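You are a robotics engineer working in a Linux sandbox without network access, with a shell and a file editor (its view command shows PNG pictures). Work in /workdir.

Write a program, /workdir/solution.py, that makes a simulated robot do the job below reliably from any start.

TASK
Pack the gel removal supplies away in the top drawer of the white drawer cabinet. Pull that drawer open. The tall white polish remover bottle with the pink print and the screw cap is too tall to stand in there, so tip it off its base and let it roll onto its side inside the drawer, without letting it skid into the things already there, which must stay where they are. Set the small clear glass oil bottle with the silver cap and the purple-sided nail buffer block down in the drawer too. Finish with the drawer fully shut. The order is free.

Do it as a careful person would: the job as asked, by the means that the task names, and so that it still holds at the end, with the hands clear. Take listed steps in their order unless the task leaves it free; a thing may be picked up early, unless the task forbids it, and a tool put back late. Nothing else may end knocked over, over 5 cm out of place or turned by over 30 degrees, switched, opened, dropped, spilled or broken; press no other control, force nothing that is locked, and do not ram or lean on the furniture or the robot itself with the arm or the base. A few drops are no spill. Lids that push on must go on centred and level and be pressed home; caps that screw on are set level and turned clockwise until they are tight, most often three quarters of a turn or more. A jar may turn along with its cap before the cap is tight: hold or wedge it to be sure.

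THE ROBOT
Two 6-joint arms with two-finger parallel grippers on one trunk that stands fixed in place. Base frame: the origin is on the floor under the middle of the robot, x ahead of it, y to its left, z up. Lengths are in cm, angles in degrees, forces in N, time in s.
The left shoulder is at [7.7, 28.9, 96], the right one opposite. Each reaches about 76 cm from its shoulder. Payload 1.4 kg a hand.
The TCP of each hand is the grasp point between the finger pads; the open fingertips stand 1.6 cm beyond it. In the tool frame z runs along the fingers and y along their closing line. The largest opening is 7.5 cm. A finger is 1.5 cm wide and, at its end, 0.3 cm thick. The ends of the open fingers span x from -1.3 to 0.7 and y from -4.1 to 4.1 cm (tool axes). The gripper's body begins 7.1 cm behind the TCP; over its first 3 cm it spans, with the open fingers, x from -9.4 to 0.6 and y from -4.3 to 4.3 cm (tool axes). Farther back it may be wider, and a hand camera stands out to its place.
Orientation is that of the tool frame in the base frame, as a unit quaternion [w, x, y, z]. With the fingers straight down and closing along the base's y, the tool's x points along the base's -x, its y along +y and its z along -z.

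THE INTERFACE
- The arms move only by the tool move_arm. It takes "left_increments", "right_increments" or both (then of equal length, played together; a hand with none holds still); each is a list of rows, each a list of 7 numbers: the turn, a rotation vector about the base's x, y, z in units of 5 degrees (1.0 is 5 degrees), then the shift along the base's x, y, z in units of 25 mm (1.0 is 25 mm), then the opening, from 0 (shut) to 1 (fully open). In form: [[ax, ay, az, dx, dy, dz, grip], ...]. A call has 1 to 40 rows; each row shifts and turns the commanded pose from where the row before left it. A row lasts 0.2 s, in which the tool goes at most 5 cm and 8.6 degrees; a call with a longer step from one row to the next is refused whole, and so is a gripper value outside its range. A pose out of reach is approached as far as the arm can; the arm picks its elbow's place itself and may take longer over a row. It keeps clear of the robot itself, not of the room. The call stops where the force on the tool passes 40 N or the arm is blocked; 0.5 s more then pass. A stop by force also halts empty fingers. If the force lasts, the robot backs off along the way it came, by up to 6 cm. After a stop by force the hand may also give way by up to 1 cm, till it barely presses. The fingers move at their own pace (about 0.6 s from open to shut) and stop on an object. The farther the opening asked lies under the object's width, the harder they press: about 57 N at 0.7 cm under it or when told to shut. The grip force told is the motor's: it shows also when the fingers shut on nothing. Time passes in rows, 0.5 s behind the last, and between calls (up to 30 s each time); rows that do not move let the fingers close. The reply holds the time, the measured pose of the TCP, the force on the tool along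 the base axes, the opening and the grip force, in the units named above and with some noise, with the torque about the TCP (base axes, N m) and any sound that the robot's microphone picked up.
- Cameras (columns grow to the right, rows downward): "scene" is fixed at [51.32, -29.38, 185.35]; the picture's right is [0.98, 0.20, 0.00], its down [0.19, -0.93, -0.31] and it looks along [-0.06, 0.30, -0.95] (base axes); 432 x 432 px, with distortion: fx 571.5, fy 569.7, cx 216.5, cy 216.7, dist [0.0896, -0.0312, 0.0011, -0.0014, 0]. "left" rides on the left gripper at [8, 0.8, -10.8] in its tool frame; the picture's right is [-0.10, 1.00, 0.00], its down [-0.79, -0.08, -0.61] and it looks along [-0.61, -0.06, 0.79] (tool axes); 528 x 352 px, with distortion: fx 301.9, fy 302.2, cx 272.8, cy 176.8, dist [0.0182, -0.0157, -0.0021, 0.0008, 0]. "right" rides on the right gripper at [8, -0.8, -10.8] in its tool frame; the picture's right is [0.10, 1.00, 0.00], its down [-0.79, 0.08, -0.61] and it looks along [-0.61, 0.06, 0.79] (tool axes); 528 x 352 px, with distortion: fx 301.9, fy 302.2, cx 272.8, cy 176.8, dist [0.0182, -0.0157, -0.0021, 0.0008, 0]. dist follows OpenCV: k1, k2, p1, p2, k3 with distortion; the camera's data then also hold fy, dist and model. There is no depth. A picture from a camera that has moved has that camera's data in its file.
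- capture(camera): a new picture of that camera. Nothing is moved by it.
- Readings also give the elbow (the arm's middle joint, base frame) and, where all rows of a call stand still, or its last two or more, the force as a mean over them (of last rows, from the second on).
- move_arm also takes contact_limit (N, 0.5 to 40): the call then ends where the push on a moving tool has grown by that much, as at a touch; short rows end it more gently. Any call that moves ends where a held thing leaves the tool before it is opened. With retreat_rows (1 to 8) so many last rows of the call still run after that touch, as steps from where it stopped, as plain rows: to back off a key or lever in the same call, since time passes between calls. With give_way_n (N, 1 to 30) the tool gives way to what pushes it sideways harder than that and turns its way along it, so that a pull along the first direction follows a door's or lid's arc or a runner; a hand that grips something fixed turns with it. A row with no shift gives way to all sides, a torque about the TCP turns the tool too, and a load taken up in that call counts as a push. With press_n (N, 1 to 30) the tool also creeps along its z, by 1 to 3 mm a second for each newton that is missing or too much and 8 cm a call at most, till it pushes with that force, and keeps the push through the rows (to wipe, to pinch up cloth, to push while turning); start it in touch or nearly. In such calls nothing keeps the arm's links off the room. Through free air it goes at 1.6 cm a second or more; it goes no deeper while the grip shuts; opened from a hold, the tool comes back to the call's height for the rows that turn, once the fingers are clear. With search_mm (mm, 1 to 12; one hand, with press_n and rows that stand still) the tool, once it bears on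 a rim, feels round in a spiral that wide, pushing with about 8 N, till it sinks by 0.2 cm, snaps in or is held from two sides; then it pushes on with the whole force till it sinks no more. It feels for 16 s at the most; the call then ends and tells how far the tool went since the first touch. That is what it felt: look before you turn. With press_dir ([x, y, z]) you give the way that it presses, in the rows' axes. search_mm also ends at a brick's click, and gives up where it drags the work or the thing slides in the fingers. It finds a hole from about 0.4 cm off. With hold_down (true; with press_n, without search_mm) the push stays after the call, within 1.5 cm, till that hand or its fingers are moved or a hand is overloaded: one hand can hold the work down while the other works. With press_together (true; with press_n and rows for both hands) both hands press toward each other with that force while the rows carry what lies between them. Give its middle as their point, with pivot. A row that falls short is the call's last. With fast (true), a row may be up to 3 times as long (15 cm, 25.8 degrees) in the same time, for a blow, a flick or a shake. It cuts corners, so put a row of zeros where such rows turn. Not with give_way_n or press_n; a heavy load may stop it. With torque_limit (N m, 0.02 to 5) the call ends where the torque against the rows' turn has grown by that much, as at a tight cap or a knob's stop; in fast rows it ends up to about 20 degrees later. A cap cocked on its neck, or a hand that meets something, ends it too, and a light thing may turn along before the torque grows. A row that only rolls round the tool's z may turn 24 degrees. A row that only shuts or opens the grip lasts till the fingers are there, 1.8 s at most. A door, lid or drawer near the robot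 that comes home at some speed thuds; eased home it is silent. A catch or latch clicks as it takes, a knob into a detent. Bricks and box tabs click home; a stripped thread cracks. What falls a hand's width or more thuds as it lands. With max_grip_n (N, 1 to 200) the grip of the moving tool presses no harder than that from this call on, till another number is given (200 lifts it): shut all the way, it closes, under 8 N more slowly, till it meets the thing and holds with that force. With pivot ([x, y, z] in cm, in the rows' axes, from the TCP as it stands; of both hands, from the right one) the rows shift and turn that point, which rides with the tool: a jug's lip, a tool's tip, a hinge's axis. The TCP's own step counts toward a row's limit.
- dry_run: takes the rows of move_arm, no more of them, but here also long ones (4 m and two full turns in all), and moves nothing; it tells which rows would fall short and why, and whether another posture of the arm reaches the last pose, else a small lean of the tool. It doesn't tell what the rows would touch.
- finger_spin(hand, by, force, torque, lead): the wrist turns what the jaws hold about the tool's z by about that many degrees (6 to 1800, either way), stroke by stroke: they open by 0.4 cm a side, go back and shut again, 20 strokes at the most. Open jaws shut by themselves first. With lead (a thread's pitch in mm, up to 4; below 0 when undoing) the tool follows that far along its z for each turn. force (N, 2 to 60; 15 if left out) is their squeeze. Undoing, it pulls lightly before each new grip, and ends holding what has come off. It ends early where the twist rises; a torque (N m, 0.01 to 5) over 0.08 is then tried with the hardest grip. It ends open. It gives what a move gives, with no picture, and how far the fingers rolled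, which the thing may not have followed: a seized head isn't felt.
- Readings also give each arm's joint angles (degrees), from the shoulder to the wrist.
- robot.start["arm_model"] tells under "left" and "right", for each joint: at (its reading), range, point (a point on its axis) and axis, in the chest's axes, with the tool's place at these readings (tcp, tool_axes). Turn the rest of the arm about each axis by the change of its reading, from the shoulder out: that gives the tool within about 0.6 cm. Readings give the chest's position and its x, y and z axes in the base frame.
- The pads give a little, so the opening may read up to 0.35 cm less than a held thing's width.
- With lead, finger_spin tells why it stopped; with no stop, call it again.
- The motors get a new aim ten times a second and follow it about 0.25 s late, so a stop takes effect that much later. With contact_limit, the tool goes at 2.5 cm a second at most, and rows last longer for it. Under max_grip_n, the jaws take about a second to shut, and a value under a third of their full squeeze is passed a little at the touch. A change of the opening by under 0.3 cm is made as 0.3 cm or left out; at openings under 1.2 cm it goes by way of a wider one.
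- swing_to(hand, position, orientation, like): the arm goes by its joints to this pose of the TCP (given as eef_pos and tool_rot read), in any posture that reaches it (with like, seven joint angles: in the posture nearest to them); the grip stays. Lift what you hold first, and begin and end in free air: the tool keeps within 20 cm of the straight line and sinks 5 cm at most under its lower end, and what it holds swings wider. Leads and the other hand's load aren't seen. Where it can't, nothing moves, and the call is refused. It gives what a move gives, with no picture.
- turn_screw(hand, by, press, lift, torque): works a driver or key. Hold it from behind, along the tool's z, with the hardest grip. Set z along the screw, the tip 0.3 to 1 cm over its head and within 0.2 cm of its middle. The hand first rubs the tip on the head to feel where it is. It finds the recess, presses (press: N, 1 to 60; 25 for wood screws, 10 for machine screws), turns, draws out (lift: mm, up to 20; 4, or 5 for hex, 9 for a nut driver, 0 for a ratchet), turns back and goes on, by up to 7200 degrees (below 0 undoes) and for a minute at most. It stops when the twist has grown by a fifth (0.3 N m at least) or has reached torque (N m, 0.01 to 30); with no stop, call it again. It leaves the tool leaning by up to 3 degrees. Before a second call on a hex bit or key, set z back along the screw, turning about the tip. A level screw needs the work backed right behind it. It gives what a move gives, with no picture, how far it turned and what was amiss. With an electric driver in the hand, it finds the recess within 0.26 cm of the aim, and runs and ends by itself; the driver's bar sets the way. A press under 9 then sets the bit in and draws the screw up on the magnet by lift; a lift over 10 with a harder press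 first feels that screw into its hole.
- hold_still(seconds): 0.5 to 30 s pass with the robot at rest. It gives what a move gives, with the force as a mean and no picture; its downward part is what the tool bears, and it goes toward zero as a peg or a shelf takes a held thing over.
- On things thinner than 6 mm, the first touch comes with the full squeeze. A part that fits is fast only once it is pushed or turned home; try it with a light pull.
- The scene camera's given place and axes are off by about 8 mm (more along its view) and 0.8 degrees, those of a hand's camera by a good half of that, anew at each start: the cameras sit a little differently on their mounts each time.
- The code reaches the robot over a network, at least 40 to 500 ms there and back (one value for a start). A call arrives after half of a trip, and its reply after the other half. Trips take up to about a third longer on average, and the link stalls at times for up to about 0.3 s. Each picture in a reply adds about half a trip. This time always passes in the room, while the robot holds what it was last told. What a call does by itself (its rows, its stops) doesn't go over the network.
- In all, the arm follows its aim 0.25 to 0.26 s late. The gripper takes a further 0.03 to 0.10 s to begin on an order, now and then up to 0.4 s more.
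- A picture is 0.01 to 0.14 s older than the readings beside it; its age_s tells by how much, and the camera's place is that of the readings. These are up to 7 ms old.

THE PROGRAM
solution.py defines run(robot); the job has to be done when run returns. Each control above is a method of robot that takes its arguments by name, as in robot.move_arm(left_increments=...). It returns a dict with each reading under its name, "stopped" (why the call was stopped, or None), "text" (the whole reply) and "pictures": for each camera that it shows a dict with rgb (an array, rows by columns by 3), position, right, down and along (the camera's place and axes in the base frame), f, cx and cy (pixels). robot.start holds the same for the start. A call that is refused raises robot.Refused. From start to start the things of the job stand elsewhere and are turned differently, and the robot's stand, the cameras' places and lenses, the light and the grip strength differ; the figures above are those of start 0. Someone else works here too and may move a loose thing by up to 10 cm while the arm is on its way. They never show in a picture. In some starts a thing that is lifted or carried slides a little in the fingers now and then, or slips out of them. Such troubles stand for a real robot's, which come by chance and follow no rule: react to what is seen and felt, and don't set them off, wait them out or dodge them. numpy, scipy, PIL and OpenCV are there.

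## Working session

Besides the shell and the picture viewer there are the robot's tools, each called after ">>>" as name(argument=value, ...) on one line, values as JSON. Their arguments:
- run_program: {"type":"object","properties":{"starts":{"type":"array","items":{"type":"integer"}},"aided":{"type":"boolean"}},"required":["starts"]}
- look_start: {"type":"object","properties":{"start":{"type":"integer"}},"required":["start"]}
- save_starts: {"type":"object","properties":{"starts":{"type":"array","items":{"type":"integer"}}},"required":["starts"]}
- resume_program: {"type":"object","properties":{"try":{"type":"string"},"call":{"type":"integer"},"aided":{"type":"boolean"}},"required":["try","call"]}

Start 0 reads:
time_s: 0.0
left_eef_pos: [31.6, 10.92, 98.93]
left_tool_rot: [0.004, 0.002, 1.0, 0.001]
left_contact_force: [0.9, -0.3, -1.0]
left_wrist_torque: [0.02, -0.06, 0.0]
left_finger_gap: 7.5
left_grasp_force: 0.1
left_joint angles: [32.6, 18.3, 0.0, 81.1, 80.3, 90.3, 32.4]
left_elbow: [14.7, 24.4, 121.12]
right_eef_pos: [30.18, -13.95, 98.89]
right_tool_rot: [0.0, -0.002, 1.0, 0.005]
right_contact_force: [-0.4, 0.1, 0.8]
right_wrist_torque: [-0.01, -0.02, 0.0]
right_finger_gap: 7.5
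right_grasp_force: 0.1
right_joint angles: [29.1, 12.0, 0.0, 89.3, 78.5, 89.5, 28.9]
right_elbow: [12.51, -26.4, 121.82]
chest position: [0.01, -0.01, 95.98]
chest axes: [[1.0, -0.0002, 0.0], [0.0002, 1.0, 0.0], [0.0, 0.0, 1.0]]
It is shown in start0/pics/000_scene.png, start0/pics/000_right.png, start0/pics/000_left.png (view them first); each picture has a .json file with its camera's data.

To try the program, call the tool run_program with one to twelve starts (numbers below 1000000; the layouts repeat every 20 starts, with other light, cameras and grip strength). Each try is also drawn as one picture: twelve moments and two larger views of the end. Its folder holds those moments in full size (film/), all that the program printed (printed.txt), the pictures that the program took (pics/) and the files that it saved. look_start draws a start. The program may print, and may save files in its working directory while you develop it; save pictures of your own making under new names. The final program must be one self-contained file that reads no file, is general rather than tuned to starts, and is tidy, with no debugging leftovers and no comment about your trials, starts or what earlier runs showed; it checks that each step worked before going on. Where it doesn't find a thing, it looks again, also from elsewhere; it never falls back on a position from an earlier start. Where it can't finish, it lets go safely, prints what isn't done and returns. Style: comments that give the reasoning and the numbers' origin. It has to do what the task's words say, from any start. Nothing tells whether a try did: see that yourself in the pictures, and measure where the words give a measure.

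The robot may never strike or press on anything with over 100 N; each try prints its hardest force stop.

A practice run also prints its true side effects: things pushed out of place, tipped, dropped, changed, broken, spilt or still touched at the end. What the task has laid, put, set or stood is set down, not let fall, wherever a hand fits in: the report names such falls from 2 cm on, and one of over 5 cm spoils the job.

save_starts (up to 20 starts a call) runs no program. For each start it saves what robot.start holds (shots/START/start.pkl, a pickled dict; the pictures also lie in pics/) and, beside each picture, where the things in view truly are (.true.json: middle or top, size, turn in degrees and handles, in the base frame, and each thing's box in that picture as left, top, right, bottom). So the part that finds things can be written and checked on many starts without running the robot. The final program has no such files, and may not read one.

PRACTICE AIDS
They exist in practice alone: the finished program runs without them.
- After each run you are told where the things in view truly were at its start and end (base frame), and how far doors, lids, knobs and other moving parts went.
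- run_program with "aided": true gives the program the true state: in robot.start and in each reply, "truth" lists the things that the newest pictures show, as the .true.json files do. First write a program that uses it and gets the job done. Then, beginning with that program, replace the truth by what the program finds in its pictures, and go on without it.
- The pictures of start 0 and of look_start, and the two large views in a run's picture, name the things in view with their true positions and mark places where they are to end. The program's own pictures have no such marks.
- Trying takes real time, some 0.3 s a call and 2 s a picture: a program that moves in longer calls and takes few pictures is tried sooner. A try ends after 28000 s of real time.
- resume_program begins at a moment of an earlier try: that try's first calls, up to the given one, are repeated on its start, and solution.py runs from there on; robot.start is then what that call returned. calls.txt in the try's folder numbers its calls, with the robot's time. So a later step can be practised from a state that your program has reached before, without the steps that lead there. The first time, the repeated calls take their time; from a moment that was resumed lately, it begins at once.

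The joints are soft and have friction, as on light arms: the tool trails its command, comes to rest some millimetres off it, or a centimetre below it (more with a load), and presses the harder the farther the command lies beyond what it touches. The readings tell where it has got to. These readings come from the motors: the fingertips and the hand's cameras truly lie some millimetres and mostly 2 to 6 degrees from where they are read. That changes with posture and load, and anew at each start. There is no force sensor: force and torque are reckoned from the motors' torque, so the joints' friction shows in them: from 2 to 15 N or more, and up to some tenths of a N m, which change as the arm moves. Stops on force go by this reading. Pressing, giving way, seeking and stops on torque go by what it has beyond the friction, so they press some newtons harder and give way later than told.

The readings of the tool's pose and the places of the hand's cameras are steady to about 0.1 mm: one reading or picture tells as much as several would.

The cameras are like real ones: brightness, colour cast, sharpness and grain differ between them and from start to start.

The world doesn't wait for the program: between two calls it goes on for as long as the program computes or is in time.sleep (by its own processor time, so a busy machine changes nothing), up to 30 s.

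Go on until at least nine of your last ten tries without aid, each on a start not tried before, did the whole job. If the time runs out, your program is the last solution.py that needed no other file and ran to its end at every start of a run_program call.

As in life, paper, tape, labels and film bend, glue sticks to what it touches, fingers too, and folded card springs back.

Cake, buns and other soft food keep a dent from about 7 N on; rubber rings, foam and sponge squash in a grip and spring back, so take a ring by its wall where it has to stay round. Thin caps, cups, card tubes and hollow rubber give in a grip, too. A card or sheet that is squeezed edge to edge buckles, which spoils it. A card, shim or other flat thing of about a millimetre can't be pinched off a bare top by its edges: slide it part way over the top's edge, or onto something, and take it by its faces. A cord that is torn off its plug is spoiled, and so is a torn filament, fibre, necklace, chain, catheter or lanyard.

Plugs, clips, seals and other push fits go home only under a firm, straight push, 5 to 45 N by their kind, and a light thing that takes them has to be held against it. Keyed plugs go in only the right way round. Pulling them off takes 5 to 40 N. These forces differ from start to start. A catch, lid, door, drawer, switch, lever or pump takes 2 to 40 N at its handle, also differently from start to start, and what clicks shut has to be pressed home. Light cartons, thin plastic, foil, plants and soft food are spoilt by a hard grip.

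```bash
cd /workdir; ls -laR . | head -50; cat start0/pics/*.json; nproc; free -g; python3 -c "import numpy, scipy, cv2, PIL; print(numpy.__version__, scipy.__version__, cv2.__version__, PIL.__version__)"; pip list 2>/dev/null | head -80
```

```text
.:
total 16
drwxr-xr-x  4 agent agent 4096 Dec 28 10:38 .
drwxr-xr-x 22 root  root  4096 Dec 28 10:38 ..
drwxr-xr-x  2 agent agent 4096 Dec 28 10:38 pics
drwxr-xr-x  3 agent agent 4096 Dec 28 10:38 start0

./pics:
total 8
drwxr-xr-x 2 agent agent 4096 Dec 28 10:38 .
drwxr-xr-x 4 agent agent 4096 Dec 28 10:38 ..

./start0:
total 12
drwxr-xr-x 3 agent agent 4096 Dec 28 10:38 .
drwxr-xr-x 4 agent agent 4096 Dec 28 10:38 ..
drwxr-xr-x 2 agent agent 4096 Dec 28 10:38 pics

./start0/pics:
total 808
drwxr-xr-x 2 agent agent   4096 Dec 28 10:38 .
drwxr-xr-x 3 agent agent   4096 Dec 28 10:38 ..
-rw-r--r-- 1 agent agent    274 Jan  1  1970 000_left.json
-rw-r--r-- 1 agent agent 257751 Jan  1  1970 000_left.png
-rw-r--r-- 1 agent agent    275 Jan  1  1970 000_right.json
-rw-r--r-- 1 agent agent 265555 Jan  1  1970 000_right.png
-rw-r--r-- 1 agent agent    274 Jan  1  1970 000_scene.json
-rw-r--r-- 1 agent agent 280214 Jan  1  1970 000_scene.png
{"position": [23.54, 11.71, 109.63], "right": [0.102, 0.9948, 0.0033], "down": [0.7817, -0.0822, 0.6183], "along": [0.6153, -0.0605, -0.786], "f": 301.9, "cx": 272.8, "cy": 176.8, "fy": 302.2, "dist": [0.0182, -0.0157, -0.0021, 0.0008, 0], "model": "radial", "age_s": 0.029}{"position": [22.19, -14.87, 109.71], "right": [-0.0992, 0.995, 0.0101], "down": [0.7863, 0.0722, 0.6136], "along": [0.6098, 0.0688, -0.7896], "f": 301.9, "cx": 272.8, "cy": 176.8, "fy": 302.2, "dist": [0.0182, -0.0157, -0.0021, 0.0008, 0], "model": "radial", "age_s": 0.034}{"position": [51.32, -29.38, 185.35], "right": [0.9801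, 0.1983, 0.0], "down": [0.1888, -0.9333, -0.3055], "along": [-0.0606, 0.2994, -0.9522], "f": 571.5, "cx": 216.5, "cy": 216.7, "fy": 569.7, "dist": [0.0896, -0.0312, 0.0011, -0.0014, 0], "model": "radial", "age_s": 0.06}2
               total        used        free      shared  buff/cache   available
Mem:               3           0           3           0           0           3
Swap:              0           0           0
2.3.5 1.16.1 4.12.0 12.3.0
```

View /workdir/start0/pics/000_scene.png

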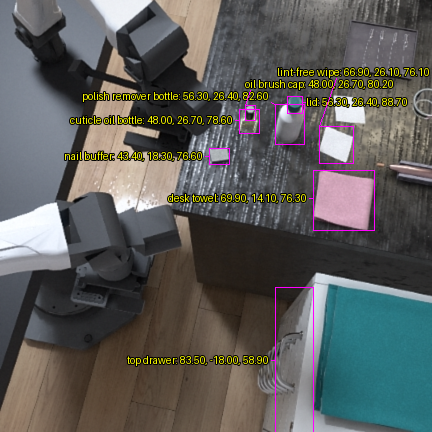

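View /workdir/start0/pics/000_right.png

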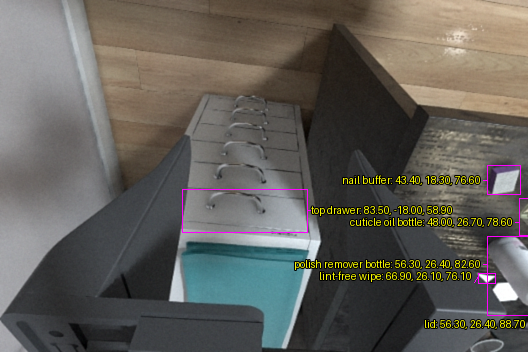

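View /workdir/start0/pics/000_left.png

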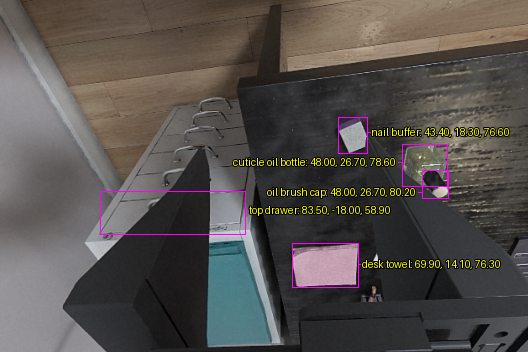

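>>> save_starts(starts=[0,1,2,3,4,5,6,7,8,9,10,11,12,13,14,15,16,17,18,19])

```text
shots/0: start.pkl, pics/000_scene.true.json, pics/000_right.true.json, pics/000_left.true.json
shots/1: start.pkl, pics/000_scene.true.json, pics/000_right.true.json, pics/000_left.true.json
shots/2: start.pkl, pics/000_scene.true.json, pics/000_right.true.json, pics/000_left.true.json
shots/3: start.pkl, pics/000_scene.true.json, pics/000_right.true.json, pics/000_left.true.json
shots/4: start.pkl, pics/000_scene.true.json, pics/000_right.true.json, pics/000_left.true.json
shots/5: start.pkl, pics/000_scene.true.json, pics/000_right.true.json, pics/000_left.true.json
shots/6: start.pkl, pics/000_scene.true.json, pics/000_right.true.json, pics/000_left.true.json
shots/7: start.pkl, pics/000_scene.true.json, pics/000_right.true.json, pics/000_left.true.json
shots/8: start.pkl, pics/000_scene.true.json, pics/000_right.true.json, pics/000_left.true.json
shots/9: start.pkl, pics/000_scene.true.json, pics/000_right.true.json, pics/000_left.true.json
shots/10: start.pkl, pics/000_scene.true.json, pics/000_right.true.json, pics/000_left.true.json
shots/11: start.pkl, pics/000_scene.true.json, pics/000_right.true.json, pics/000_left.true.json
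shots/12: start.pkl, pics/000_scene.true.json, pics/000_right.true.json, pics/000_left.true.json
shots/13: start.pkl, pics/000_scene.true.json, pics/000_right.true.json, pics/000_left.true.json
shots/14: start.pkl, pics/000_scene.true.json, pics/000_right.true.json, pics/000_left.true.json
shots/15: start.pkl, pics/000_scene.true.json, pics/000_right.true.json, pics/000_left.true.json
shots/16: start.pkl, pics/000_scene.true.json, pics/000_right.true.json, pics/000_left.true.json
shots/17: start.pkl, pics/000_scene.true.json, pics/000_right.true.json, pics/000_left.true.json
shots/18: start.pkl, pics/000_scene.true.json, pics/000_right.true.json, pics/000_left.true.json
shots/19: start.pkl, pics/000_scene.true.json, pics/000_right.true.json, pics/000_left.true.json
```

```bash
cd /workdir; ls shots/0 shots/0/pics; cat shots/0/pics/000_scene.true.json; echo; cat shots/0/pics/000_right.true.json; echo; python3 -c "
import pickle, numpy as np
d=pickle.load(open('shots/0/start.pkl','rb'))
for k,v in d.items():
    if k=='pictures':
        for c,p in v.items():
            print(c,{kk:(vv if kk!='rgb' else vv.shape) for kk,vv in p.items()})
    else: print(k,':',v)
"
```

```text
shots/0:
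pics
start.pkl

shots/0/pics:
000_left.json
000_left.png
000_left.true.json
000_right.json
000_right.png
000_right.true.json
000_scene.json
000_scene.png
000_scene.true.json
{"time_s": 0.0, "things": [{"name": "top drawer", "centre": [83.5, -18.0, 58.9], "handles": [[64.0, -18.0, 60.7]], "moves": "slides", "axis": [-1.0, 0.0, 0.0], "now": 0.0, "shut_open": [0.0, 41.5], "box": [275, 287, 313, 436]}, {"name": "polish remover bottle", "centre": [56.3, 26.4, 82.6], "size": [4.8, 4.8, 13.3], "yaw": 173.0, "tilt": 0, "foot_top_z": [76.0, 89.3], "box": [275, 104, 304, 144]}, {"name": "cuticle oil bottle", "centre": [48.0, 26.7, 78.6], "size": [3.5, 3.5, 5.2], "yaw": -90.0, "tilt": 0, "foot_top_z": [76.0, 81.2], "box": [239, 109, 259, 133]}, {"name": "nail buffer", "centre": [43.4, 18.3, 76.6], "size": [3.6, 2.7, 1.3], "yaw": -159.0, "tilt": 0, "foot_top_z": [76.0, 77.3], "box": [209, 148, 229, 164]}, {"name": "oil brush cap", "centre": [48.0, 26.7, 80.2], "size": [1.7, 1.7, 6.0], "yaw": -90.0, "tilt": 0, "foot_top_z": [77.2, 83.2], "box": [245, 105, 255, 120]}, {"name": "lid", "centre": [56.3, 26.4, 88.7], "size": [2.8, 2.8, 1.8], "yaw": 173.0, "tilt": 0, "foot_top_z": [87.8, 89.6], "box": [287, 96, 302, 113]}, {"name": "desk towel", "centre": [69.9, 14.1, 76.3], "corners": [[75.5, 8.5, 76.3], [75.6, 19.4, 76.3], [64.6, 19.6, 76.1], [64.6, 8.6, 76.1]], "top_z": 77.8, "own_corners": [[64.6, 19.6, 76.1], [64.4, 19.1, 76.3], [64.6, 19.0, 76.5], [65.0, 19.4, 76.6]], "lies_open": 0.28, "box": [313, 170, 374, 230]}, {"name": "lint-free wipe", "centre": [66.9, 26.1, 76.1], "corners": [[70.1, 28.4, 76.2], [64.2, 29.9, 76.1], [63.6, 23.9, 76.2], [69.5, 22.4, 76.1]], "top_z": 76.2, "own_corners": [[64.2, 29.9, 76.1], [63.6, 23.9, 76.2], [69.5, 22.4, 76.1], [70.1, 28.4, 76.2]], "lies_open":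 1.0, "box": [319, 126, 353, 163]}]}
{"time_s": 0.0, "things": [{"name": "top drawer", "centre": [83.5, -18.0, 58.9], "handles": [[64.0, -18.0, 60.7]], "moves": "slides", "axis": [-1.0, 0.0, 0.0], "now": 0.0, "shut_open": [0.0, 41.5], "box": [182, 189, 307, 232]}, {"name": "polish remover bottle", "centre": [56.3, 26.4, 82.6], "size": [4.8, 4.8, 13.3], "yaw": 173.0, "tilt": 0, "foot_top_z": [76.0, 89.3], "box": [487, 236, 549, 315]}, {"name": "cuticle oil bottle", "centre": [48.0, 26.7, 78.6], "size": [3.5, 3.5, 5.2], "yaw": -90.0, "tilt": 0, "foot_top_z": [76.0, 81.2], "box": [519, 198, 550, 235]}, {"name": "nail buffer", "centre": [43.4, 18.3, 76.6], "size": [3.6, 2.7, 1.3], "yaw": -159.0, "tilt": 0, "foot_top_z": [76.0, 77.3], "box": [487, 165, 520, 194]}, {"name": "oil brush cap", "centre": [48.0, 26.7, 80.2], "size": [1.7, 1.7, 6.0], "yaw": -90.0, "tilt": 0, "foot_top_z": [77.2, 83.2]}, {"name": "lid", "centre": [56.3, 26.4, 88.7], "size": [2.8, 2.8, 1.8], "yaw": 173.0, "tilt": 0, "foot_top_z": [87.8, 89.6], "box": [543, 312, 549, 324]}, {"name": "desk towel", "centre": [69.9, 14.1, 76.3], "corners": [[75.5, 8.5, 76.3], [75.6, 19.4, 76.3], [64.6, 19.6, 76.1], [64.6, 8.6, 76.1]], "top_z": 77.8, "own_corners": [[64.6, 19.6, 76.1], [64.4, 19.1, 76.3], [64.6, 19.0, 76.5], [65.0, 19.4, 76.6]], "lies_open": 0.28}, {"name": "lint-free wipe", "centre": [66.9, 26.1, 76.1], "corners": [[70.1, 28.4, 76.2], [64.2, 29.9, 76.1], [63.6, 23.9, 76.2], [69.5, 22.4, 76.1]], "top_z": 76.2, "own_corners": [[64.2, 29.9, 76.1], [63.6, 23.9, 76.2], [69.5, 22.4, 76.1], [70.1, 28.4, 76.2]], "lies_open": 1.0, "box": [478, 273, 495, 283]}]}
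stopped : None
text : time_s: 0.0
left_eef_pos: [31.6, 10.92, 98.93]
left_tool_rot: [0.004, 0.002, 1.0, 0.001]
left_contact_force: [0.9, -0.3, -1.0]
left_wrist_torque: [0.02, -0.06, 0.0]
left_finger_gap: 7.5
left_grasp_force: 0.1
left_joint angles: [32.6, 18.3, 0.0, 81.1, 80.3, 90.3, 32.4]
left_elbow: [14.7, 24.4, 121.12]
right_eef_pos: [30.18, -13.95, 98.89]
right_tool_rot: [0.0, -0.002, 1.0, 0.005]
right_contact_force: [-0.4, 0.1, 0.8]
right_wrist_torque: [-0.01, -0.02, 0.0]
right_finger_gap: 7.5
right_grasp_force: 0.1
right_joint angles: [29.1, 12.0, 0.0, 89.3, 78.5, 89.5, 28.9]
right_elbow: [12.51, -26.4, 121.82]
chest position: [0.01, -0.01, 95.98]
chest axes: [[1.0, -0.0002, 0.0], [0.0002, 1.0, 0.0], [0.0, 0.0, 1.0]]
time_s : 0.0
left_eef_pos : [31.6, 10.92, 98.93]
left_tool_rot : [0.004, 0.002, 1.0, 0.001]
left_contact_force : [0.9, -0.3, -1.0]
left_wrist_torque : [0.02, -0.06, 0.0]
left_finger_gap : 7.5
left_grasp_force : 0.1
left_joint angles : [32.6, 18.3, 0.0, 81.1, 80.3, 90.3, 32.4]
left_elbow : [14.7, 24.4, 121.12]
right_eef_pos : [30.18, -13.95, 98.89]
right_tool_rot : [0.0, -0.002, 1.0, 0.005]
right_contact_force : [-0.4, 0.1, 0.8]
right_wrist_torque : [-0.01, -0.02, 0.0]
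right_finger_gap : 7.5
right_grasp_force : 0.1
right_joint angles : [29.1, 12.0, 0.0, 89.3, 78.5, 89.5, 28.9]
right_elbow : [12.51, -26.4, 121.82]
chest position : [0.01, -0.01, 95.98]
chest axes : [[1.0, -0.0002, 0.0], [0.0002, 1.0, 0.0], [0.0, 0.0, 1.0]]
scene {'position': array([ 51.32, -29.38, 185.35]), 'right': array([0.9801, 0.1983, 0.    ]), 'down': array([ 0.1888, -0.9333, -0.3055]), 'along': array([-0.0606,  0.2994, -0.9522]), 'f': 571.5, 'cx': 216.5, 'cy': 216.7, 'fy': 569.7, 'dist': array([ 0.0896, -0.0312,  0.0011, -0.0014,  0.    ]), 'model': 'radial', 'age_s': 0.06, 'rgb': (432, 432, 3)}
right {'position': array([ 22.19, -14.87, 109.71]), 'right': array([-0.0992,  0.995 ,  0.0101]), 'down': array([0.7863, 0.0722, 0.6136]), 'along': array([ 0.6098,  0.0688, -0.7896]), 'f': 301.9, 'cx': 272.8, 'cy': 176.8, 'fy': 302.2, 'dist': array([ 0.0182, -0.0157, -0.0021,  0.0008,  0.    ]), 'model': 'radial', 'age_s': 0.034, 'rgb': (352, 528, 3)}
left {'position': array([ 23.54,  11.71, 109.63]), 'right': array([0.102 , 0.9948, 0.0033]), 'down': array([ 0.7817, -0.0822,  0.6183]), 'along': array([ 0.6153, -0.0605, -0.786 ]), 'f': 301.9, 'cx': 272.8, 'cy': 176.8, 'fy': 302.2, 'dist': array([ 0.0182, -0.0157, -0.0021,  0.0008,  0.    ]), 'model': 'radial', 'age_s': 0.029, 'rgb': (352, 528, 3)}
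arm_model : {'left': {'at': [32.61, 18.31, 0.0, 81.07, 80.34, 90.34, 32.41], 'range': [[-148.0, 173.0], [-88.0, 118.0], [0.0, 0.0], [2.0, 175.0], [-88.0, 88.0], [2.0, 178.0], [-118.0, 118.0]], 'point': [[6.0, 30.0, -4.09], [7.68, 28.92, 0.0], [7.68, 28.92, 0.0], [14.67, 24.45, 25.06], [35.86, 10.9, 26.99], [39.22, 8.75, 19.61], [35.92, 10.89, 16.06]], 'axis': [[0.0, 0.0, -1.0], [0.5389, 0.8424, 0.0], [0.0, 0.0, 0.0], [0.5389, 0.8424, 0.0], [0.5389, 0.8424, 0.0], [0.8424, -0.5389, 0.0048], [-0.0072, -0.0023, 1.0]], 'slides': [False, False, False, False, False, False, False], 'tcp': [31.61, 10.93, 2.93], 'tool_axes': [[-1.0, 0.0033, -0.0072], [0.0033, 1.0, 0.0024], [0.0072, 0.0023, -1.0]]}, 'right': {'at': [29.09, 11.98, 0.0, 89.27, 78.46, 89.49, 28.92], 'range': [[-148.0, 173.0], [-88.0, 118.0], [0.0, 0.0], [2.0, 175.0], [-88.0, 88.0], [2.0, 178.0], [-118.0, 118.0]], 'point': [[6.0, -30.0, -4.09], [7.75, -29.03, 0.0], [7.75, -29.03, 0.0], [12.54, -26.36, 25.82], [34.56, -14.11, 26.93], [38.04, -12.17, 19.55], [34.59, -14.06, 16.0]], 'axis': [[0.0, 0.0, 1.0], [-0.4862, 0.8739, 0.0], [0.0, 0.0, 0.0], [-0.4862, 0.8739, 0.0], [-0.4862, 0.8739, 0.0], [-0.8738, -0.4862, -0.005], [0.0001, 0.0102, -0.9999]], 'slides': [False, False, False, False, False, False, False], 'tcp': [30.19, -13.94, 2.9], 'tool_axes': [[-1.0, -0.003, -0.0001], [-0.003, 0.9999, 0.0102], [0.0001, 0.0102, -0.9999]]}}
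```

```bash
cd /workdir; cat > mont.py <<'E'
import sys, cv2, numpy as np
def mont(files, cols, out, scale=1.0, labels=None):
    ims=[]
    for i,f in enumerate(files):
        im=cv2.imread(f) if isinstance(f,str) else f.copy()
        if scale!=1: im=cv2.resize(im,None,fx=scale,fy=scale,interpolation=cv2.INTER_AREA if scale<1 else cv2.INTER_CUBIC)
        cv2.putText(im,str(labels[i] if labels is not None else i),(4,16),cv2.FONT_HERSHEY_SIMPLEX,0.5,(0,255,255),1)
        ims.append(im)
    h=max(i.shape[0] for i in ims); w=max(i.shape[1] for i in ims)
    rows=(len(ims)+cols-1)//cols
    M=np.zeros((rows*h,cols*w,3),np.uint8)
    for k,im in enumerate(ims):
        M[(k//cols)*h:(k//cols)*h+im.shape[0],(k%cols)*w:(k%cols)*w+im.shape[1]]=im
    cv2.imwrite(out,M)
E
mkdir -p view; python3 -c "
from mont import mont
mont([f'shots/{i}/pics/000_scene.png' for i in range(12)],4,'view/scene_a.png')
mont([f'shots/{i}/pics/000_scene.png' for i in range(12,20)],4,'view/scene_b.png',labels=list(range(12,20)))
"
```

```text
(no output)
```

View /workdir/view/scene_a.png

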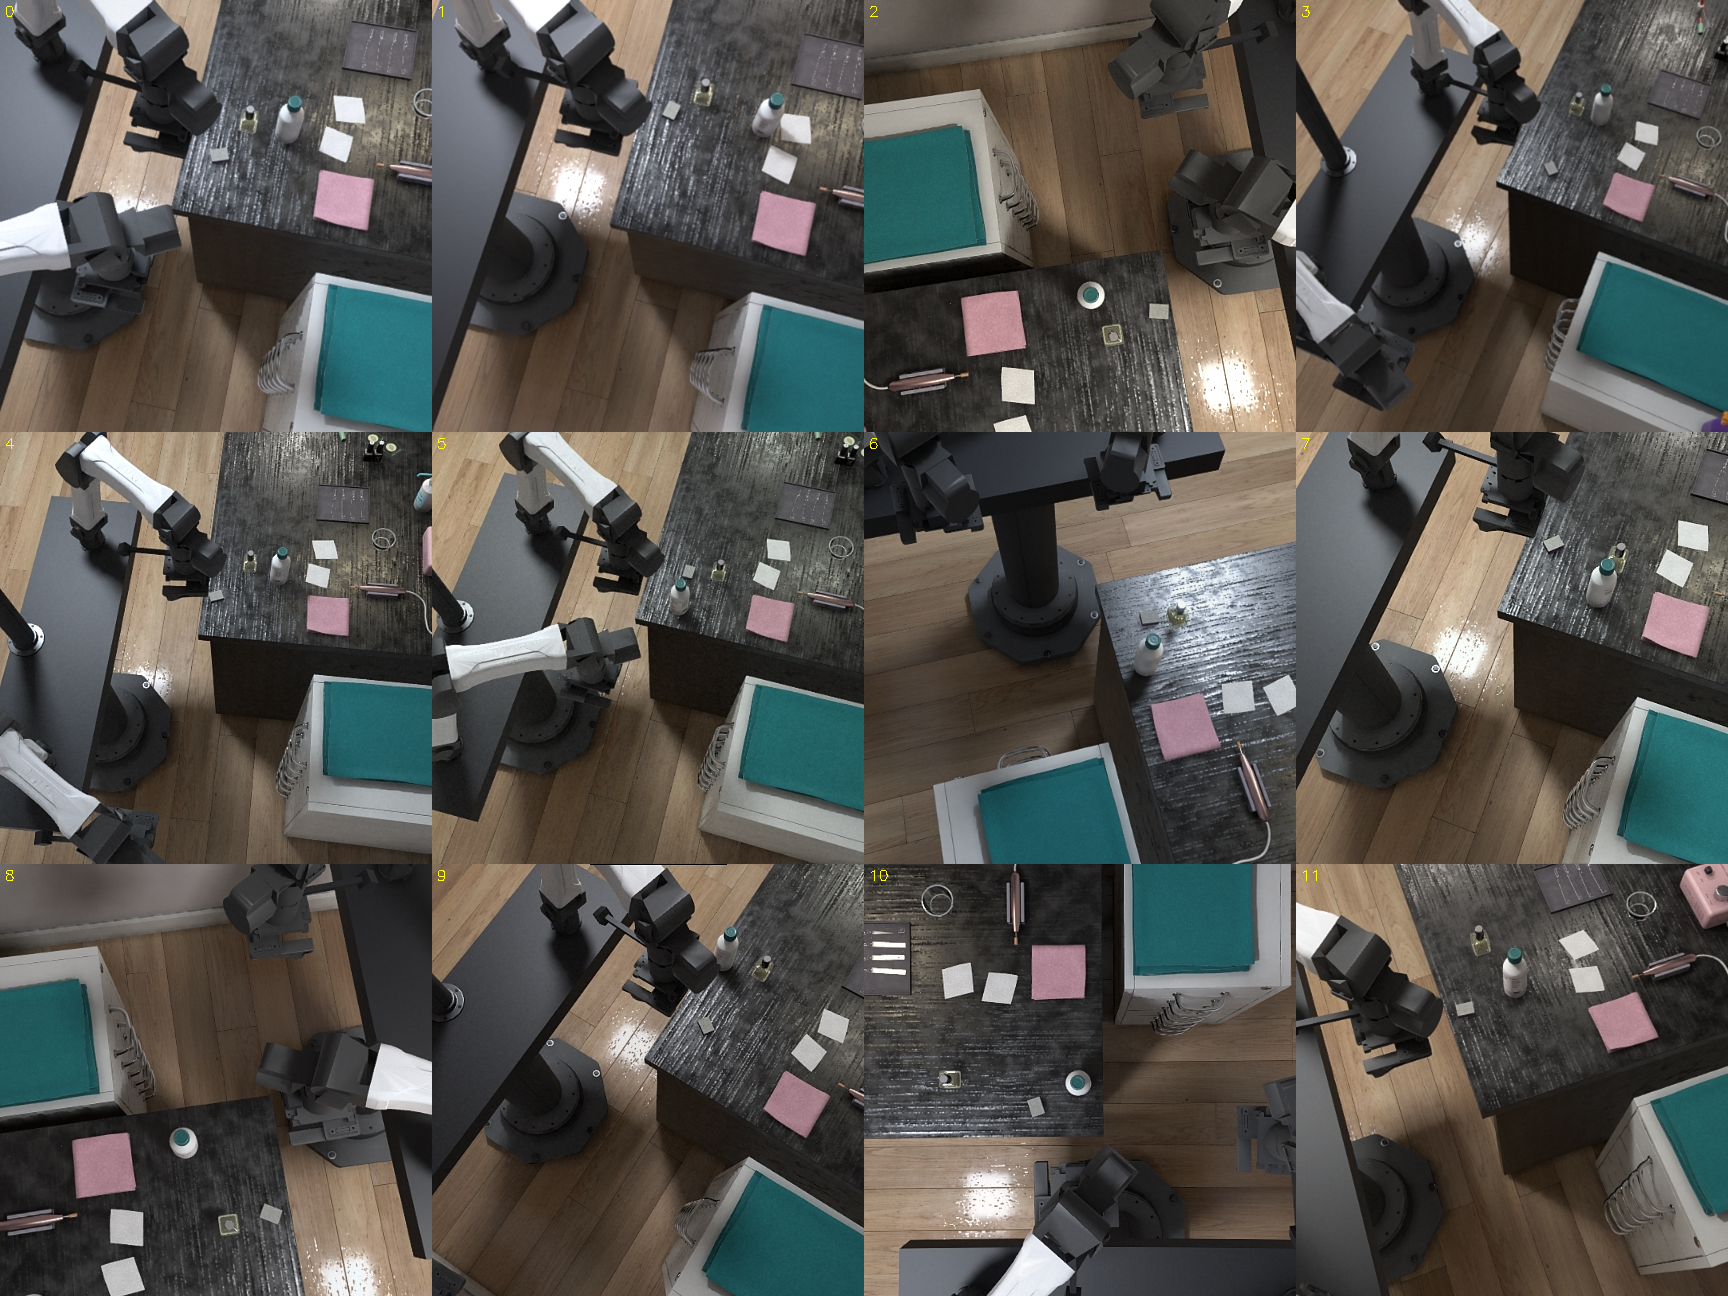

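View /workdir/view/scene_b.png

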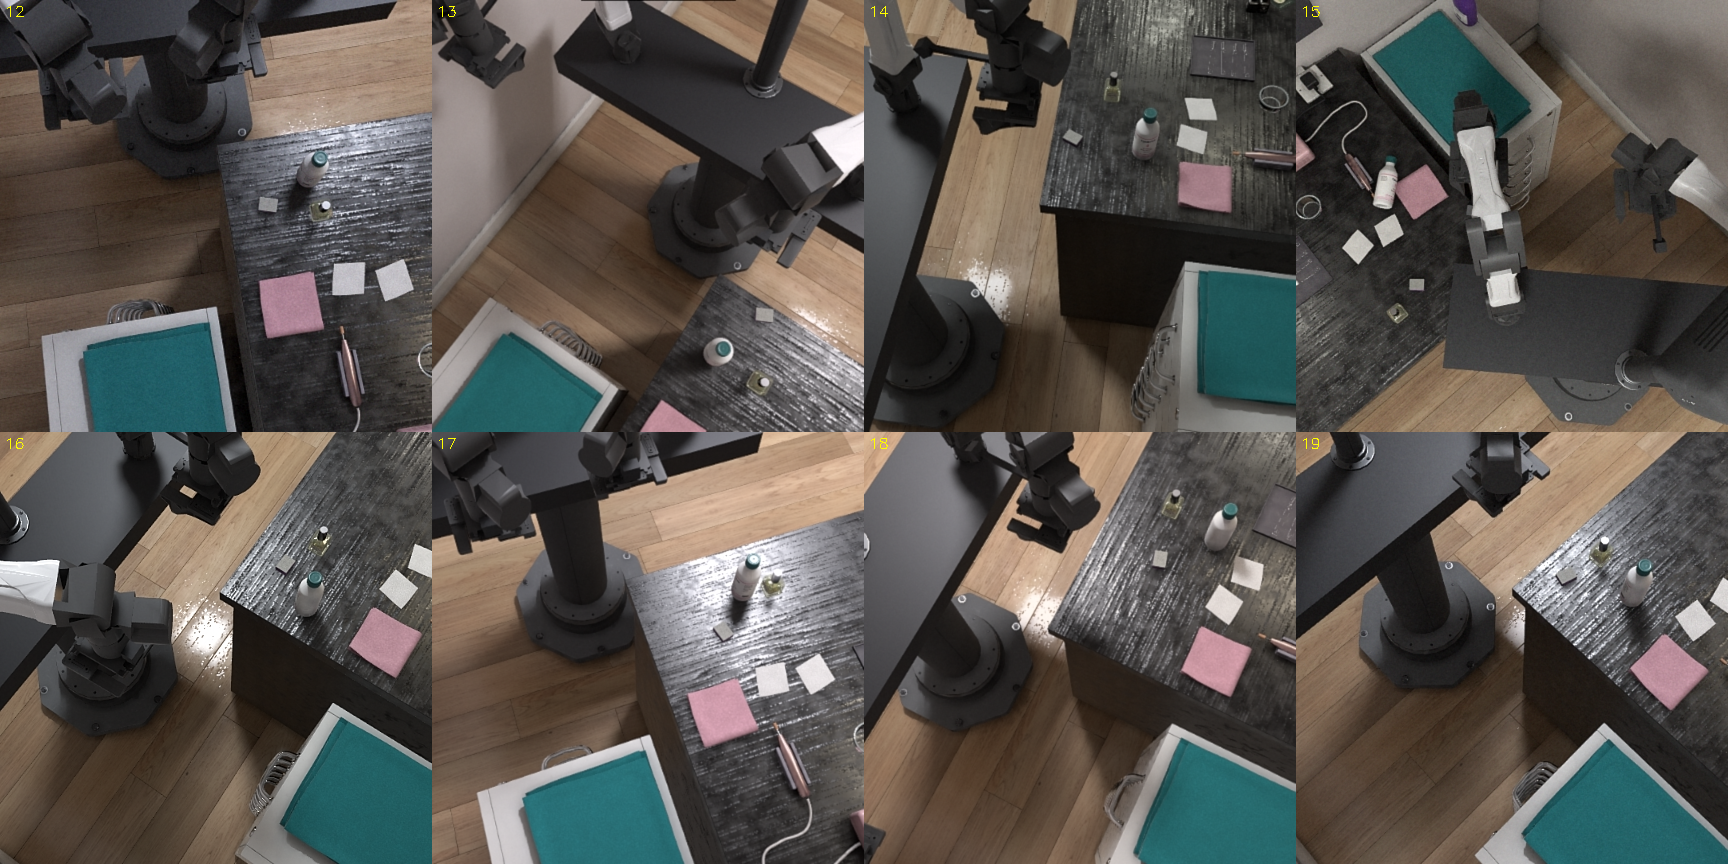

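```bash
cd /workdir; cat > tab.py <<'E'
import json,pickle,sys,numpy as np
for s in map(int,sys.argv[1:]):
    T={}
    for c in ['scene','left','right']:
        for t in json.load(open(f'shots/{s}/pics/000_{c}.true.json'))['things']:
            T.setdefault(t['name'],t)
    d=pickle.load(open(f'shots/{s}/start.pkl','rb'))
    print('---',s,'L',d['left_eef_pos'],d['left_tool_rot'],'R',d['right_eef_pos'],d['right_tool_rot'],'chest',d['chest position'], 'cam',d['pictures']['scene']['position'],d['pictures']['scene']['f'])
    for n in ['top drawer','polish remover bottle','cuticle oil bottle','nail buffer']:
        t=T.get(n)
        if not t: print('   ',n,None); continue
        print('   ',n,t['centre'],t.get('size'),t.get('yaw'),t.get('handles'),t.get('axis'),t.get('shut_open'),t.get('foot_top_z'))
    print('    others',[n for n in T if n not in ['top drawer','polish remover bottle','cuticle oil bottle','nail buffer']])
E
python3 tab.py $(seq 0 19); python3 -c "
from mont import mont
mont([f'shots/{i}/pics/000_left.png' for i in range(12)],3,'view/left_a.png')
mont([f'shots/{i}/pics/000_right.png' for i in range(12)],3,'view/right_a.png')
"
```

```text
--- 0 L [31.6, 10.92, 98.93] [0.004, 0.002, 1.0, 0.001] R [30.18, -13.95, 98.89] [0.0, -0.002, 1.0, 0.005] chest [0.01, -0.01, 95.98] cam [ 51.32 -29.38 185.35] 571.5
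    top drawer [83.5, -18.0, 58.9] None None [[64.0, -18.0, 60.7]] [-1.0, 0.0, 0.0] [0.0, 41.5] None
    polish remover bottle [56.3, 26.4, 82.6] [4.8, 4.8, 13.3] 173.0 None None None [76.0, 89.3]
    cuticle oil bottle [48.0, 26.7, 78.6] [3.5, 3.5, 5.2] -90.0 None None None [76.0, 81.2]
    nail buffer [43.4, 18.3, 76.6] [3.6, 2.7, 1.3] -159.0 None None None [76.0, 77.3]
    others ['oil brush cap', 'lid', 'desk towel', 'lint-free wipe']
--- 1 L [29.55, 15.29, 102.34] [-0.001, 0.003, 1.0, -0.004] R [26.56, -45.54, 98.45] [-0.002, 0.0, 1.0, -0.006] chest [0.0, -0.0, 96.01] cam [ 51.09 -18.17 189.3 ] 571.5
    top drawer [83.5, -18.0, 58.9] None None [[64.0, -18.0, 60.7]] [-1.0, 0.0, 0.0] [0.0, 41.5] None
    polish remover bottle [61.9, 33.4, 82.6] [4.8, 4.8, 13.3] -100.0 None None None [76.0, 89.3]
    cuticle oil bottle [48.0, 36.8, 78.6] [3.5, 3.5, 5.2] -90.0 None None None [76.0, 81.2]
    nail buffer [42.3, 31.9, 76.6] [3.6, 2.7, 1.3] 78.0 None None None [76.0, 77.3]
    others ['oil brush cap', 'lid']
--- 2 L [25.87, 8.36, 98.94] [-0.002, 0.002, 1.0, -0.005] R [30.21, -13.93, 98.92] [0.0, -0.002, 1.0, 0.004] chest [-0.0, 0.0, 95.98] cam [ 50.88  17.03 185.82] 571.5
    top drawer [83.5, -13.0, 58.9] None None [[64.0, -13.0, 60.7]] [-1.0, 0.0, 0.0] [0.0, 41.5] None
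    polish remover bottle [50.9, 16.7, 82.6] [4.8, 4.8, 13.3] -157.0 None None None [76.0, 89.3]
    cuticle oil bottle [48.0, 24.5, 78.6] [3.5, 3.5, 5.2] -90.0 None None None [76.0, 81.2]
    nail buffer [38.7, 21.5, 76.6] [3.6, 2.7, 1.3] 168.0 None None None [76.0, 77.3]
    others ['lid', 'oil brush cap']
--- 3 L [28.95, 16.35, 98.83] [-0.002, 0.003, 1.0, -0.003] R [28.93, -42.05, 98.62] [-0.003, 0.0, 1.0, -0.005] chest [-0.01, -0.01, 95.98] cam [ 63.65 -49.22 211.16] 571.5
    top drawer [78.5, -8.0, 58.9] None None [[59.0, -8.0, 60.7]] [-1.0, 0.0, 0.0] [0.0, 41.5] None
    polish remover bottle [49.9, 44.3, 82.6] [4.8, 4.8, 13.3] -180.0 None None None [76.0, 89.3]
    cuticle oil bottle [43.0, 44.6, 78.6] [3.5, 3.5, 5.2] -90.0 None None None [76.0, 81.2]
    nail buffer [43.4, 23.7, 76.6] [3.6, 2.7, 1.3] 134.0 None None None [76.0, 77.3]
    others ['oil brush cap', 'lid', 'desk towel', 'lint-free wipe']
--- 4 L [30.8, 12.76, 98.93] [-0.001, 0.0, 1.0, -0.004] R [27.06, -45.52, 98.77] [-0.002, 0.002, 1.0, -0.006] chest [-0.01, 0.0, 96.0] cam [ 50.41 -51.15 212.68] 571.5
    top drawer [83.5, -13.0, 58.9] None None [[64.0, -13.0, 60.7]] [-1.0, 0.0, 0.0] [0.0, 41.5] None
    polish remover bottle [56.2, 29.3, 82.6] [4.8, 4.8, 13.3] -92.0 None None None [76.0, 89.3]
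    cuticle oil bottle [48.0, 32.2, 78.6] [3.5, 3.5, 5.2] -90.0 None None None [76.0, 81.2]
    nail buffer [39.7, 21.6, 76.6] [3.6, 2.7, 1.3] -158.0 None None None [76.0, 77.3]
    others ['oil brush cap', 'lid']
--- 5 L [30.12, 14.15, 98.92] [0.0, 0.003, 1.0, -0.004] R [31.64, -10.78, 98.88] [0.003, -0.002, 1.0, -0.002] chest [-0.01, -0.03, 96.01] cam [ 57.1  -43.91 214.08] 571.5
    top drawer [83.5, -8.0, 58.9] None None [[64.0, -8.0, 60.7]] [-1.0, 0.0, 0.0] [0.0, 41.5] None
    polish remover bottle [46.4, 21.1, 82.6] [4.8, 4.8, 13.3] -38.0 None None None [76.0, 89.3]
    cuticle oil bottle [54.3, 33.0, 78.6] [3.5, 3.5, 5.2] -90.0 None None None [76.0, 81.2]
    nail buffer [46.5, 31.5, 76.6] [3.6, 2.7, 1.3] -93.0 None None None [76.0, 77.3]
    others ['lid', 'oil brush cap']
--- 6 L [29.66, 15.07, 100.96] [-0.001, 0.002, 1.0, -0.003] R [29.45, -15.6, 102.89] [0.001, 0.0, 1.0, 0.003] chest [-0.01, 0.01, 96.0] cam [ 90.68  -7.26 184.88] 571.5
    top drawer [83.5, -13.0, 58.9] None None [[64.0, -13.0, 60.7]] [-1.0, 0.0, 0.0] [0.0, 41.5] None
    polish remover bottle [56.2, 15.3, 82.6] [4.8, 4.8, 13.3] -146.0 None None None [76.0, 89.3]
    cuticle oil bottle [48.0, 24.3, 78.6] [3.5, 3.5, 5.2] -90.0 None None None [76.0, 81.2]
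    nail buffer [46.6, 18.9, 76.6] [3.6, 2.7, 1.3] -95.0 None None None [76.0, 77.3]
    others ['oil brush cap', 'lid']
--- 7 L [32.37, 22.9, 98.91] [0.006, 0.0, 1.0, 0.002] R [27.9, -43.53, 98.69] [-0.003, 0.002, 1.0, -0.004] chest [-0.01, -0.01, 96.02] cam [ 54.87 -28.98 181.29] 571.5
    top drawer [83.5, -8.0, 58.9] None None [[64.0, -8.0, 60.7]] [-1.0, 0.0, 0.0] [0.0, 41.5] None
    polish remover bottle [54.1, 24.6, 82.6] [4.8, 4.8, 13.3] 136.0 None None None [76.0, 89.3]
    cuticle oil bottle [55.3, 33.0, 78.6] [3.5, 3.5, 5.2] -90.0 None None None [76.0, 81.2]
    nail buffer [41.9, 32.8, 76.6] [3.6, 2.7, 1.3] 45.0 None None None [76.0, 77.3]
    others ['lid', 'oil brush cap', 'lint-free wipe', 'desk towel']
--- 8 L [28.84, 16.8, 98.89] [-0.001, 0.0, 1.0, -0.003] R [30.38, -13.16, 98.85] [-0.007, -0.001, 1.0, -0.001] chest [-0.01, 0.02, 96.02] cam [ 50.44  30.8  185.83] 571.5
    top drawer [83.5, -13.0, 58.9] None None [[64.0, -13.0, 60.7]] [-1.0, 0.0, 0.0] [0.0, 41.5] None
    polish remover bottle [54.1, 17.7, 82.6] [4.8, 4.8, 13.3] 171.0 None None None [76.0, 89.3]
    cuticle oil bottle [48.0, 33.4, 78.6] [3.5, 3.5, 5.2] -90.0 None None None [76.0, 81.2]
    nail buffer [39.9, 32.6, 76.6] [3.6, 2.7, 1.3] 151.0 None None None [76.0, 77.3]
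    others ['lid', 'oil brush cap']
--- 9 L [32.28, 22.78, 98.87] [0.001, 0.001, 1.0, 0.003] R [29.25, -41.77, 98.72] [0.0, 0.002, 1.0, -0.004] chest [-0.0, -0.0, 96.01] cam [ 55.8  -12.85 185.36] 503.2
    top drawer [83.5, -8.0, 58.9] None None [[64.0, -8.0, 60.7]] [-1.0, 0.0, 0.0] [0.0, 41.5] None
    polish remover bottle [38.9, 45.2, 82.6] [4.8, 4.8, 13.3] -96.0 None None None [76.0, 89.3]
    cuticle oil bottle [48.0, 47.5, 78.6] [3.5, 3.5, 5.2] -90.0 None None None [76.0, 81.2]
    nail buffer [44.0, 29.0, 76.6] [3.6, 2.7, 1.3] 145.0 None None None [76.0, 77.3]
    others ['lid', 'oil brush cap', 'lint-free wipe', 'desk towel']
--- 10 L [25.7, 9.77, 101.21] [0.004, 0.0, 1.0, 0.002] R [33.34, -21.11, 98.9] [0.001, 0.001, 1.0, 0.004] chest [-0.0, 0.01, 96.0] cam [ 44.66   6.33 191.02] 571.5
    top drawer [83.5, -18.0, 58.9] None None [[64.0, -18.0, 60.7]] [-1.0, 0.0, 0.0] [0.0, 41.5] None
    polish remover bottle [47.0, 9.9, 82.6] [4.8, 4.8, 13.3] -20.0 None None None [76.0, 89.3]
    cuticle oil bottle [48.0, 36.0, 78.6] [3.5, 3.5, 5.2] -90.0 None None None [76.0, 81.2]
    nail buffer [42.3, 18.7, 76.6] [3.6, 2.7, 1.3] -162.0 None None None [76.0, 77.3]
    others ['lid', 'oil brush cap']
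--- 11 L [27.04, 4.13, 98.95] [0.004, 0.003, 1.0, 0.001] R [23.24, -49.31, 98.82] [-0.004, 0.002, 1.0, -0.006] chest [-0.0, -0.01, 96.0] cam [ 37.52 -37.94 183.6 ] 564.0
    top drawer [88.5, -28.0, 58.9] None None [[69.0, -28.0, 60.7]] [-1.0, 0.0, 0.0] [0.0, 41.5] None
    polish remover bottle [56.7, 19.3, 82.6] [4.8, 4.8, 13.3] -99.0 None None None [76.0, 89.3]
    cuticle oil bottle [53.0, 31.3, 78.6] [3.5, 3.5, 5.2] -90.0 None None None [76.0, 81.2]
    nail buffer [45.0, 17.7, 76.6] [3.6, 2.7, 1.3] 174.0 None None None [76.0, 77.3]
    others ['lid', 'oil brush cap']
--- 12 L [26.46, 6.85, 98.91] [0.003, 0.002, 1.0, 0.001] R [29.64, -15.43, 98.87] [0.002, -0.002, 1.0, -0.003] chest [-0.01, 0.0, 96.01] cam [ 69.67  -1.16 187.59] 571.5
    top drawer [83.5, -18.0, 58.9] None None [[64.0, -18.0, 60.7]] [-1.0, 0.0, 0.0] [0.0, 41.5] None
    polish remover bottle [45.4, 22.2, 82.6] [4.8, 4.8, 13.3] -27.0 None None None [76.0, 89.3]
    cuticle oil bottle [53.0, 23.0, 78.6] [3.5, 3.5, 5.2] -90.0 None None None [76.0, 81.2]
    nail buffer [50.1, 13.1, 76.6] [3.6, 2.7, 1.3] -107.0 None None None [76.0, 77.3]
    others ['lid', 'oil brush cap']
--- 13 L [28.72, 17.25, 103.02] [0.003, 0.0, 1.0, 0.003] R [27.8, -43.87, 98.6] [-0.001, 0.001, 1.0, -0.005] chest [-0.0, -0.01, 96.01] cam [ 65.21  15.34 184.87] 509.8
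    top drawer [83.5, -8.0, 58.9] None None [[64.0, -8.0, 60.7]] [-1.0, 0.0, 0.0] [0.0, 41.5] None
    polish remover bottle [51.1, 23.0, 82.6] [4.8, 4.8, 13.3] 132.0 None None None [76.0, 89.3]
    cuticle oil bottle [51.1, 33.0, 78.6] [3.5, 3.5, 5.2] -90.0 None None None [76.0, 81.2]
    nail buffer [38.7, 27.4, 76.6] [3.6, 2.7, 1.3] -63.0 None None None [76.0, 77.3]
    others ['lid', 'oil brush cap']
--- 14 L [28.02, 17.98, 101.62] [-0.001, 0.0, 1.0, -0.004] R [28.67, -42.53, 98.66] [0.001, 0.003, 1.0, -0.005] chest [0.01, -0.01, 96.01] cam [ 50.22 -41.07 178.78] 571.5
    top drawer [83.5, -8.0, 58.9] None None [[64.0, -8.0, 60.7]] [-1.0, 0.0, 0.0] [0.0, 41.5] None
    polish remover bottle [56.4, 31.3, 82.6] [4.8, 4.8, 13.3] 12.0 None None None [76.0, 89.3]
    cuticle oil bottle [48.0, 45.8, 78.6] [3.5, 3.5, 5.2] -90.0 None None None [76.0, 81.2]
    nail buffer [40.7, 32.2, 76.6] [3.6, 2.7, 1.3] 155.0 None None None [76.0, 77.3]
    others ['lid', 'oil brush cap']
--- 15 L [30.83, 38.31, 98.9] [0.004, 0.006, 1.0, -0.003] R [27.24, 2.55, 98.9] [0.003, -0.002, 1.0, 0.0] chest [-0.0, 0.02, 95.99] cam [ -7.36  27.98 219.82] 571.5
    top drawer [68.2, 42.8, 58.9] None None [[54.4, 29.0, 60.7]] [-0.71, -0.71, 0.0] [0.0, 41.5] None
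    polish remover bottle [37.5, 64.0, 78.4] [4.8, 4.8, 13.3] -92.0 None None None [75.6, 81.1]
    cuticle oil bottle [4.1, 56.7, 78.6] [3.5, 3.5, 5.2] -45.0 None None None [76.0, 81.2]
    nail buffer [11.7, 53.1, 76.6] [3.6, 2.7, 1.3] 94.0 None None None [76.0, 77.3]
    others ['desk towel', 'lint-free wipe', 'lid', 'oil brush cap', 'handpiece rest', 'nail drill handpiece']
--- 16 L [28.35, 17.5, 102.82] [-0.002, 0.001, 1.0, -0.003] R [31.06, -12.01, 98.93] [0.001, -0.001, 1.0, 0.004] chest [-0.0, -0.01, 96.0] cam [ 65.99 -27.42 185.23] 571.5
    top drawer [83.5, -8.0, 58.9] None None [[64.0, -8.0, 60.7]] [-1.0, 0.0, 0.0] [0.0, 41.5] None
    polish remover bottle [52.9, 22.1, 82.6] [4.8, 4.8, 13.3] -143.0 None None None [76.0, 89.3]
    cuticle oil bottle [48.0, 35.6, 78.6] [3.5, 3.5, 5.2] -90.0 None None None [76.0, 81.2]
    nail buffer [44.4, 27.8, 76.6] [3.6, 2.7, 1.3] 87.0 None None None [76.0, 77.3]
    others ['lid', 'oil brush cap']
--- 17 L [26.06, 7.78, 98.89] [-0.002, 0.002, 1.0, -0.004] R [29.15, -16.15, 98.92] [0.0, 0.001, 1.0, 0.003] chest [-0.02, -0.01, 96.01] cam [ 92.48 -10.93 184.49] 571.5
    top drawer [83.5, -18.0, 58.9] None None [[64.0, -18.0, 60.7]] [-1.0, 0.0, 0.0] [0.0, 41.5] None
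    polish remover bottle [46.6, 27.9, 82.6] [4.8, 4.8, 13.3] -12.0 None None None [76.0, 89.3]
    cuticle oil bottle [48.0, 33.9, 78.6] [3.5, 3.5, 5.2] -90.0 None None None [76.0, 81.2]
    nail buffer [54.3, 20.5, 76.6] [3.6, 2.7, 1.3] -165.0 None None None [76.0, 77.3]
    others ['lid', 'oil brush cap']
--- 18 L [29.1, 16.49, 98.89] [0.003, 0.002, 1.0, 0.002] R [26.86, -45.23, 98.53] [-0.001, 0.001, 1.0, -0.007] chest [0.01, -0.01, 96.0] cam [ 59.11 -22.7  187.1 ] 555.5
    top drawer [83.5, -18.0, 58.9] None None [[64.0, -18.0, 60.7]] [-1.0, 0.0, 0.0] [0.0, 41.5] None
    polish remover bottle [59.5, 38.7, 82.6] [4.8, 4.8, 13.3] 180.0 None None None [76.0, 89.3]
    cuticle oil bottle [48.0, 41.3, 78.6] [3.5, 3.5, 5.2] -90.0 None None None [76.0, 81.2]
    nail buffer [50.7, 29.2, 76.6] [3.6, 2.7, 1.3] 106.0 None None None [76.0, 77.3]
    others ['oil brush cap', 'lid']
--- 19 L [26.01, 8.77, 98.92] [0.004, 0.001, 1.0, 0.002] R [24.89, -47.8, 98.7] [-0.001, 0.001, 1.0, -0.004] chest [0.01, 0.0, 95.98] cam [ 72.5  -29.75 182.65] 571.5
    top drawer [83.5, -18.0, 58.9] None None [[64.0, -18.0, 60.7]] [-1.0, 0.0, 0.0] [0.0, 41.5] None
    polish remover bottle [54.5, 21.0, 82.6] [4.8, 4.8, 13.3] -110.0 None None None [76.0, 89.3]
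    cuticle oil bottle [44.0, 23.0, 78.6] [3.5, 3.5, 5.2] -90.0 None None None [76.0, 81.2]
    nail buffer [42.2, 14.7, 76.6] [3.6, 2.7, 1.3] 74.0 None None None [76.0, 77.3]
    others ['oil brush cap', 'lid']
```

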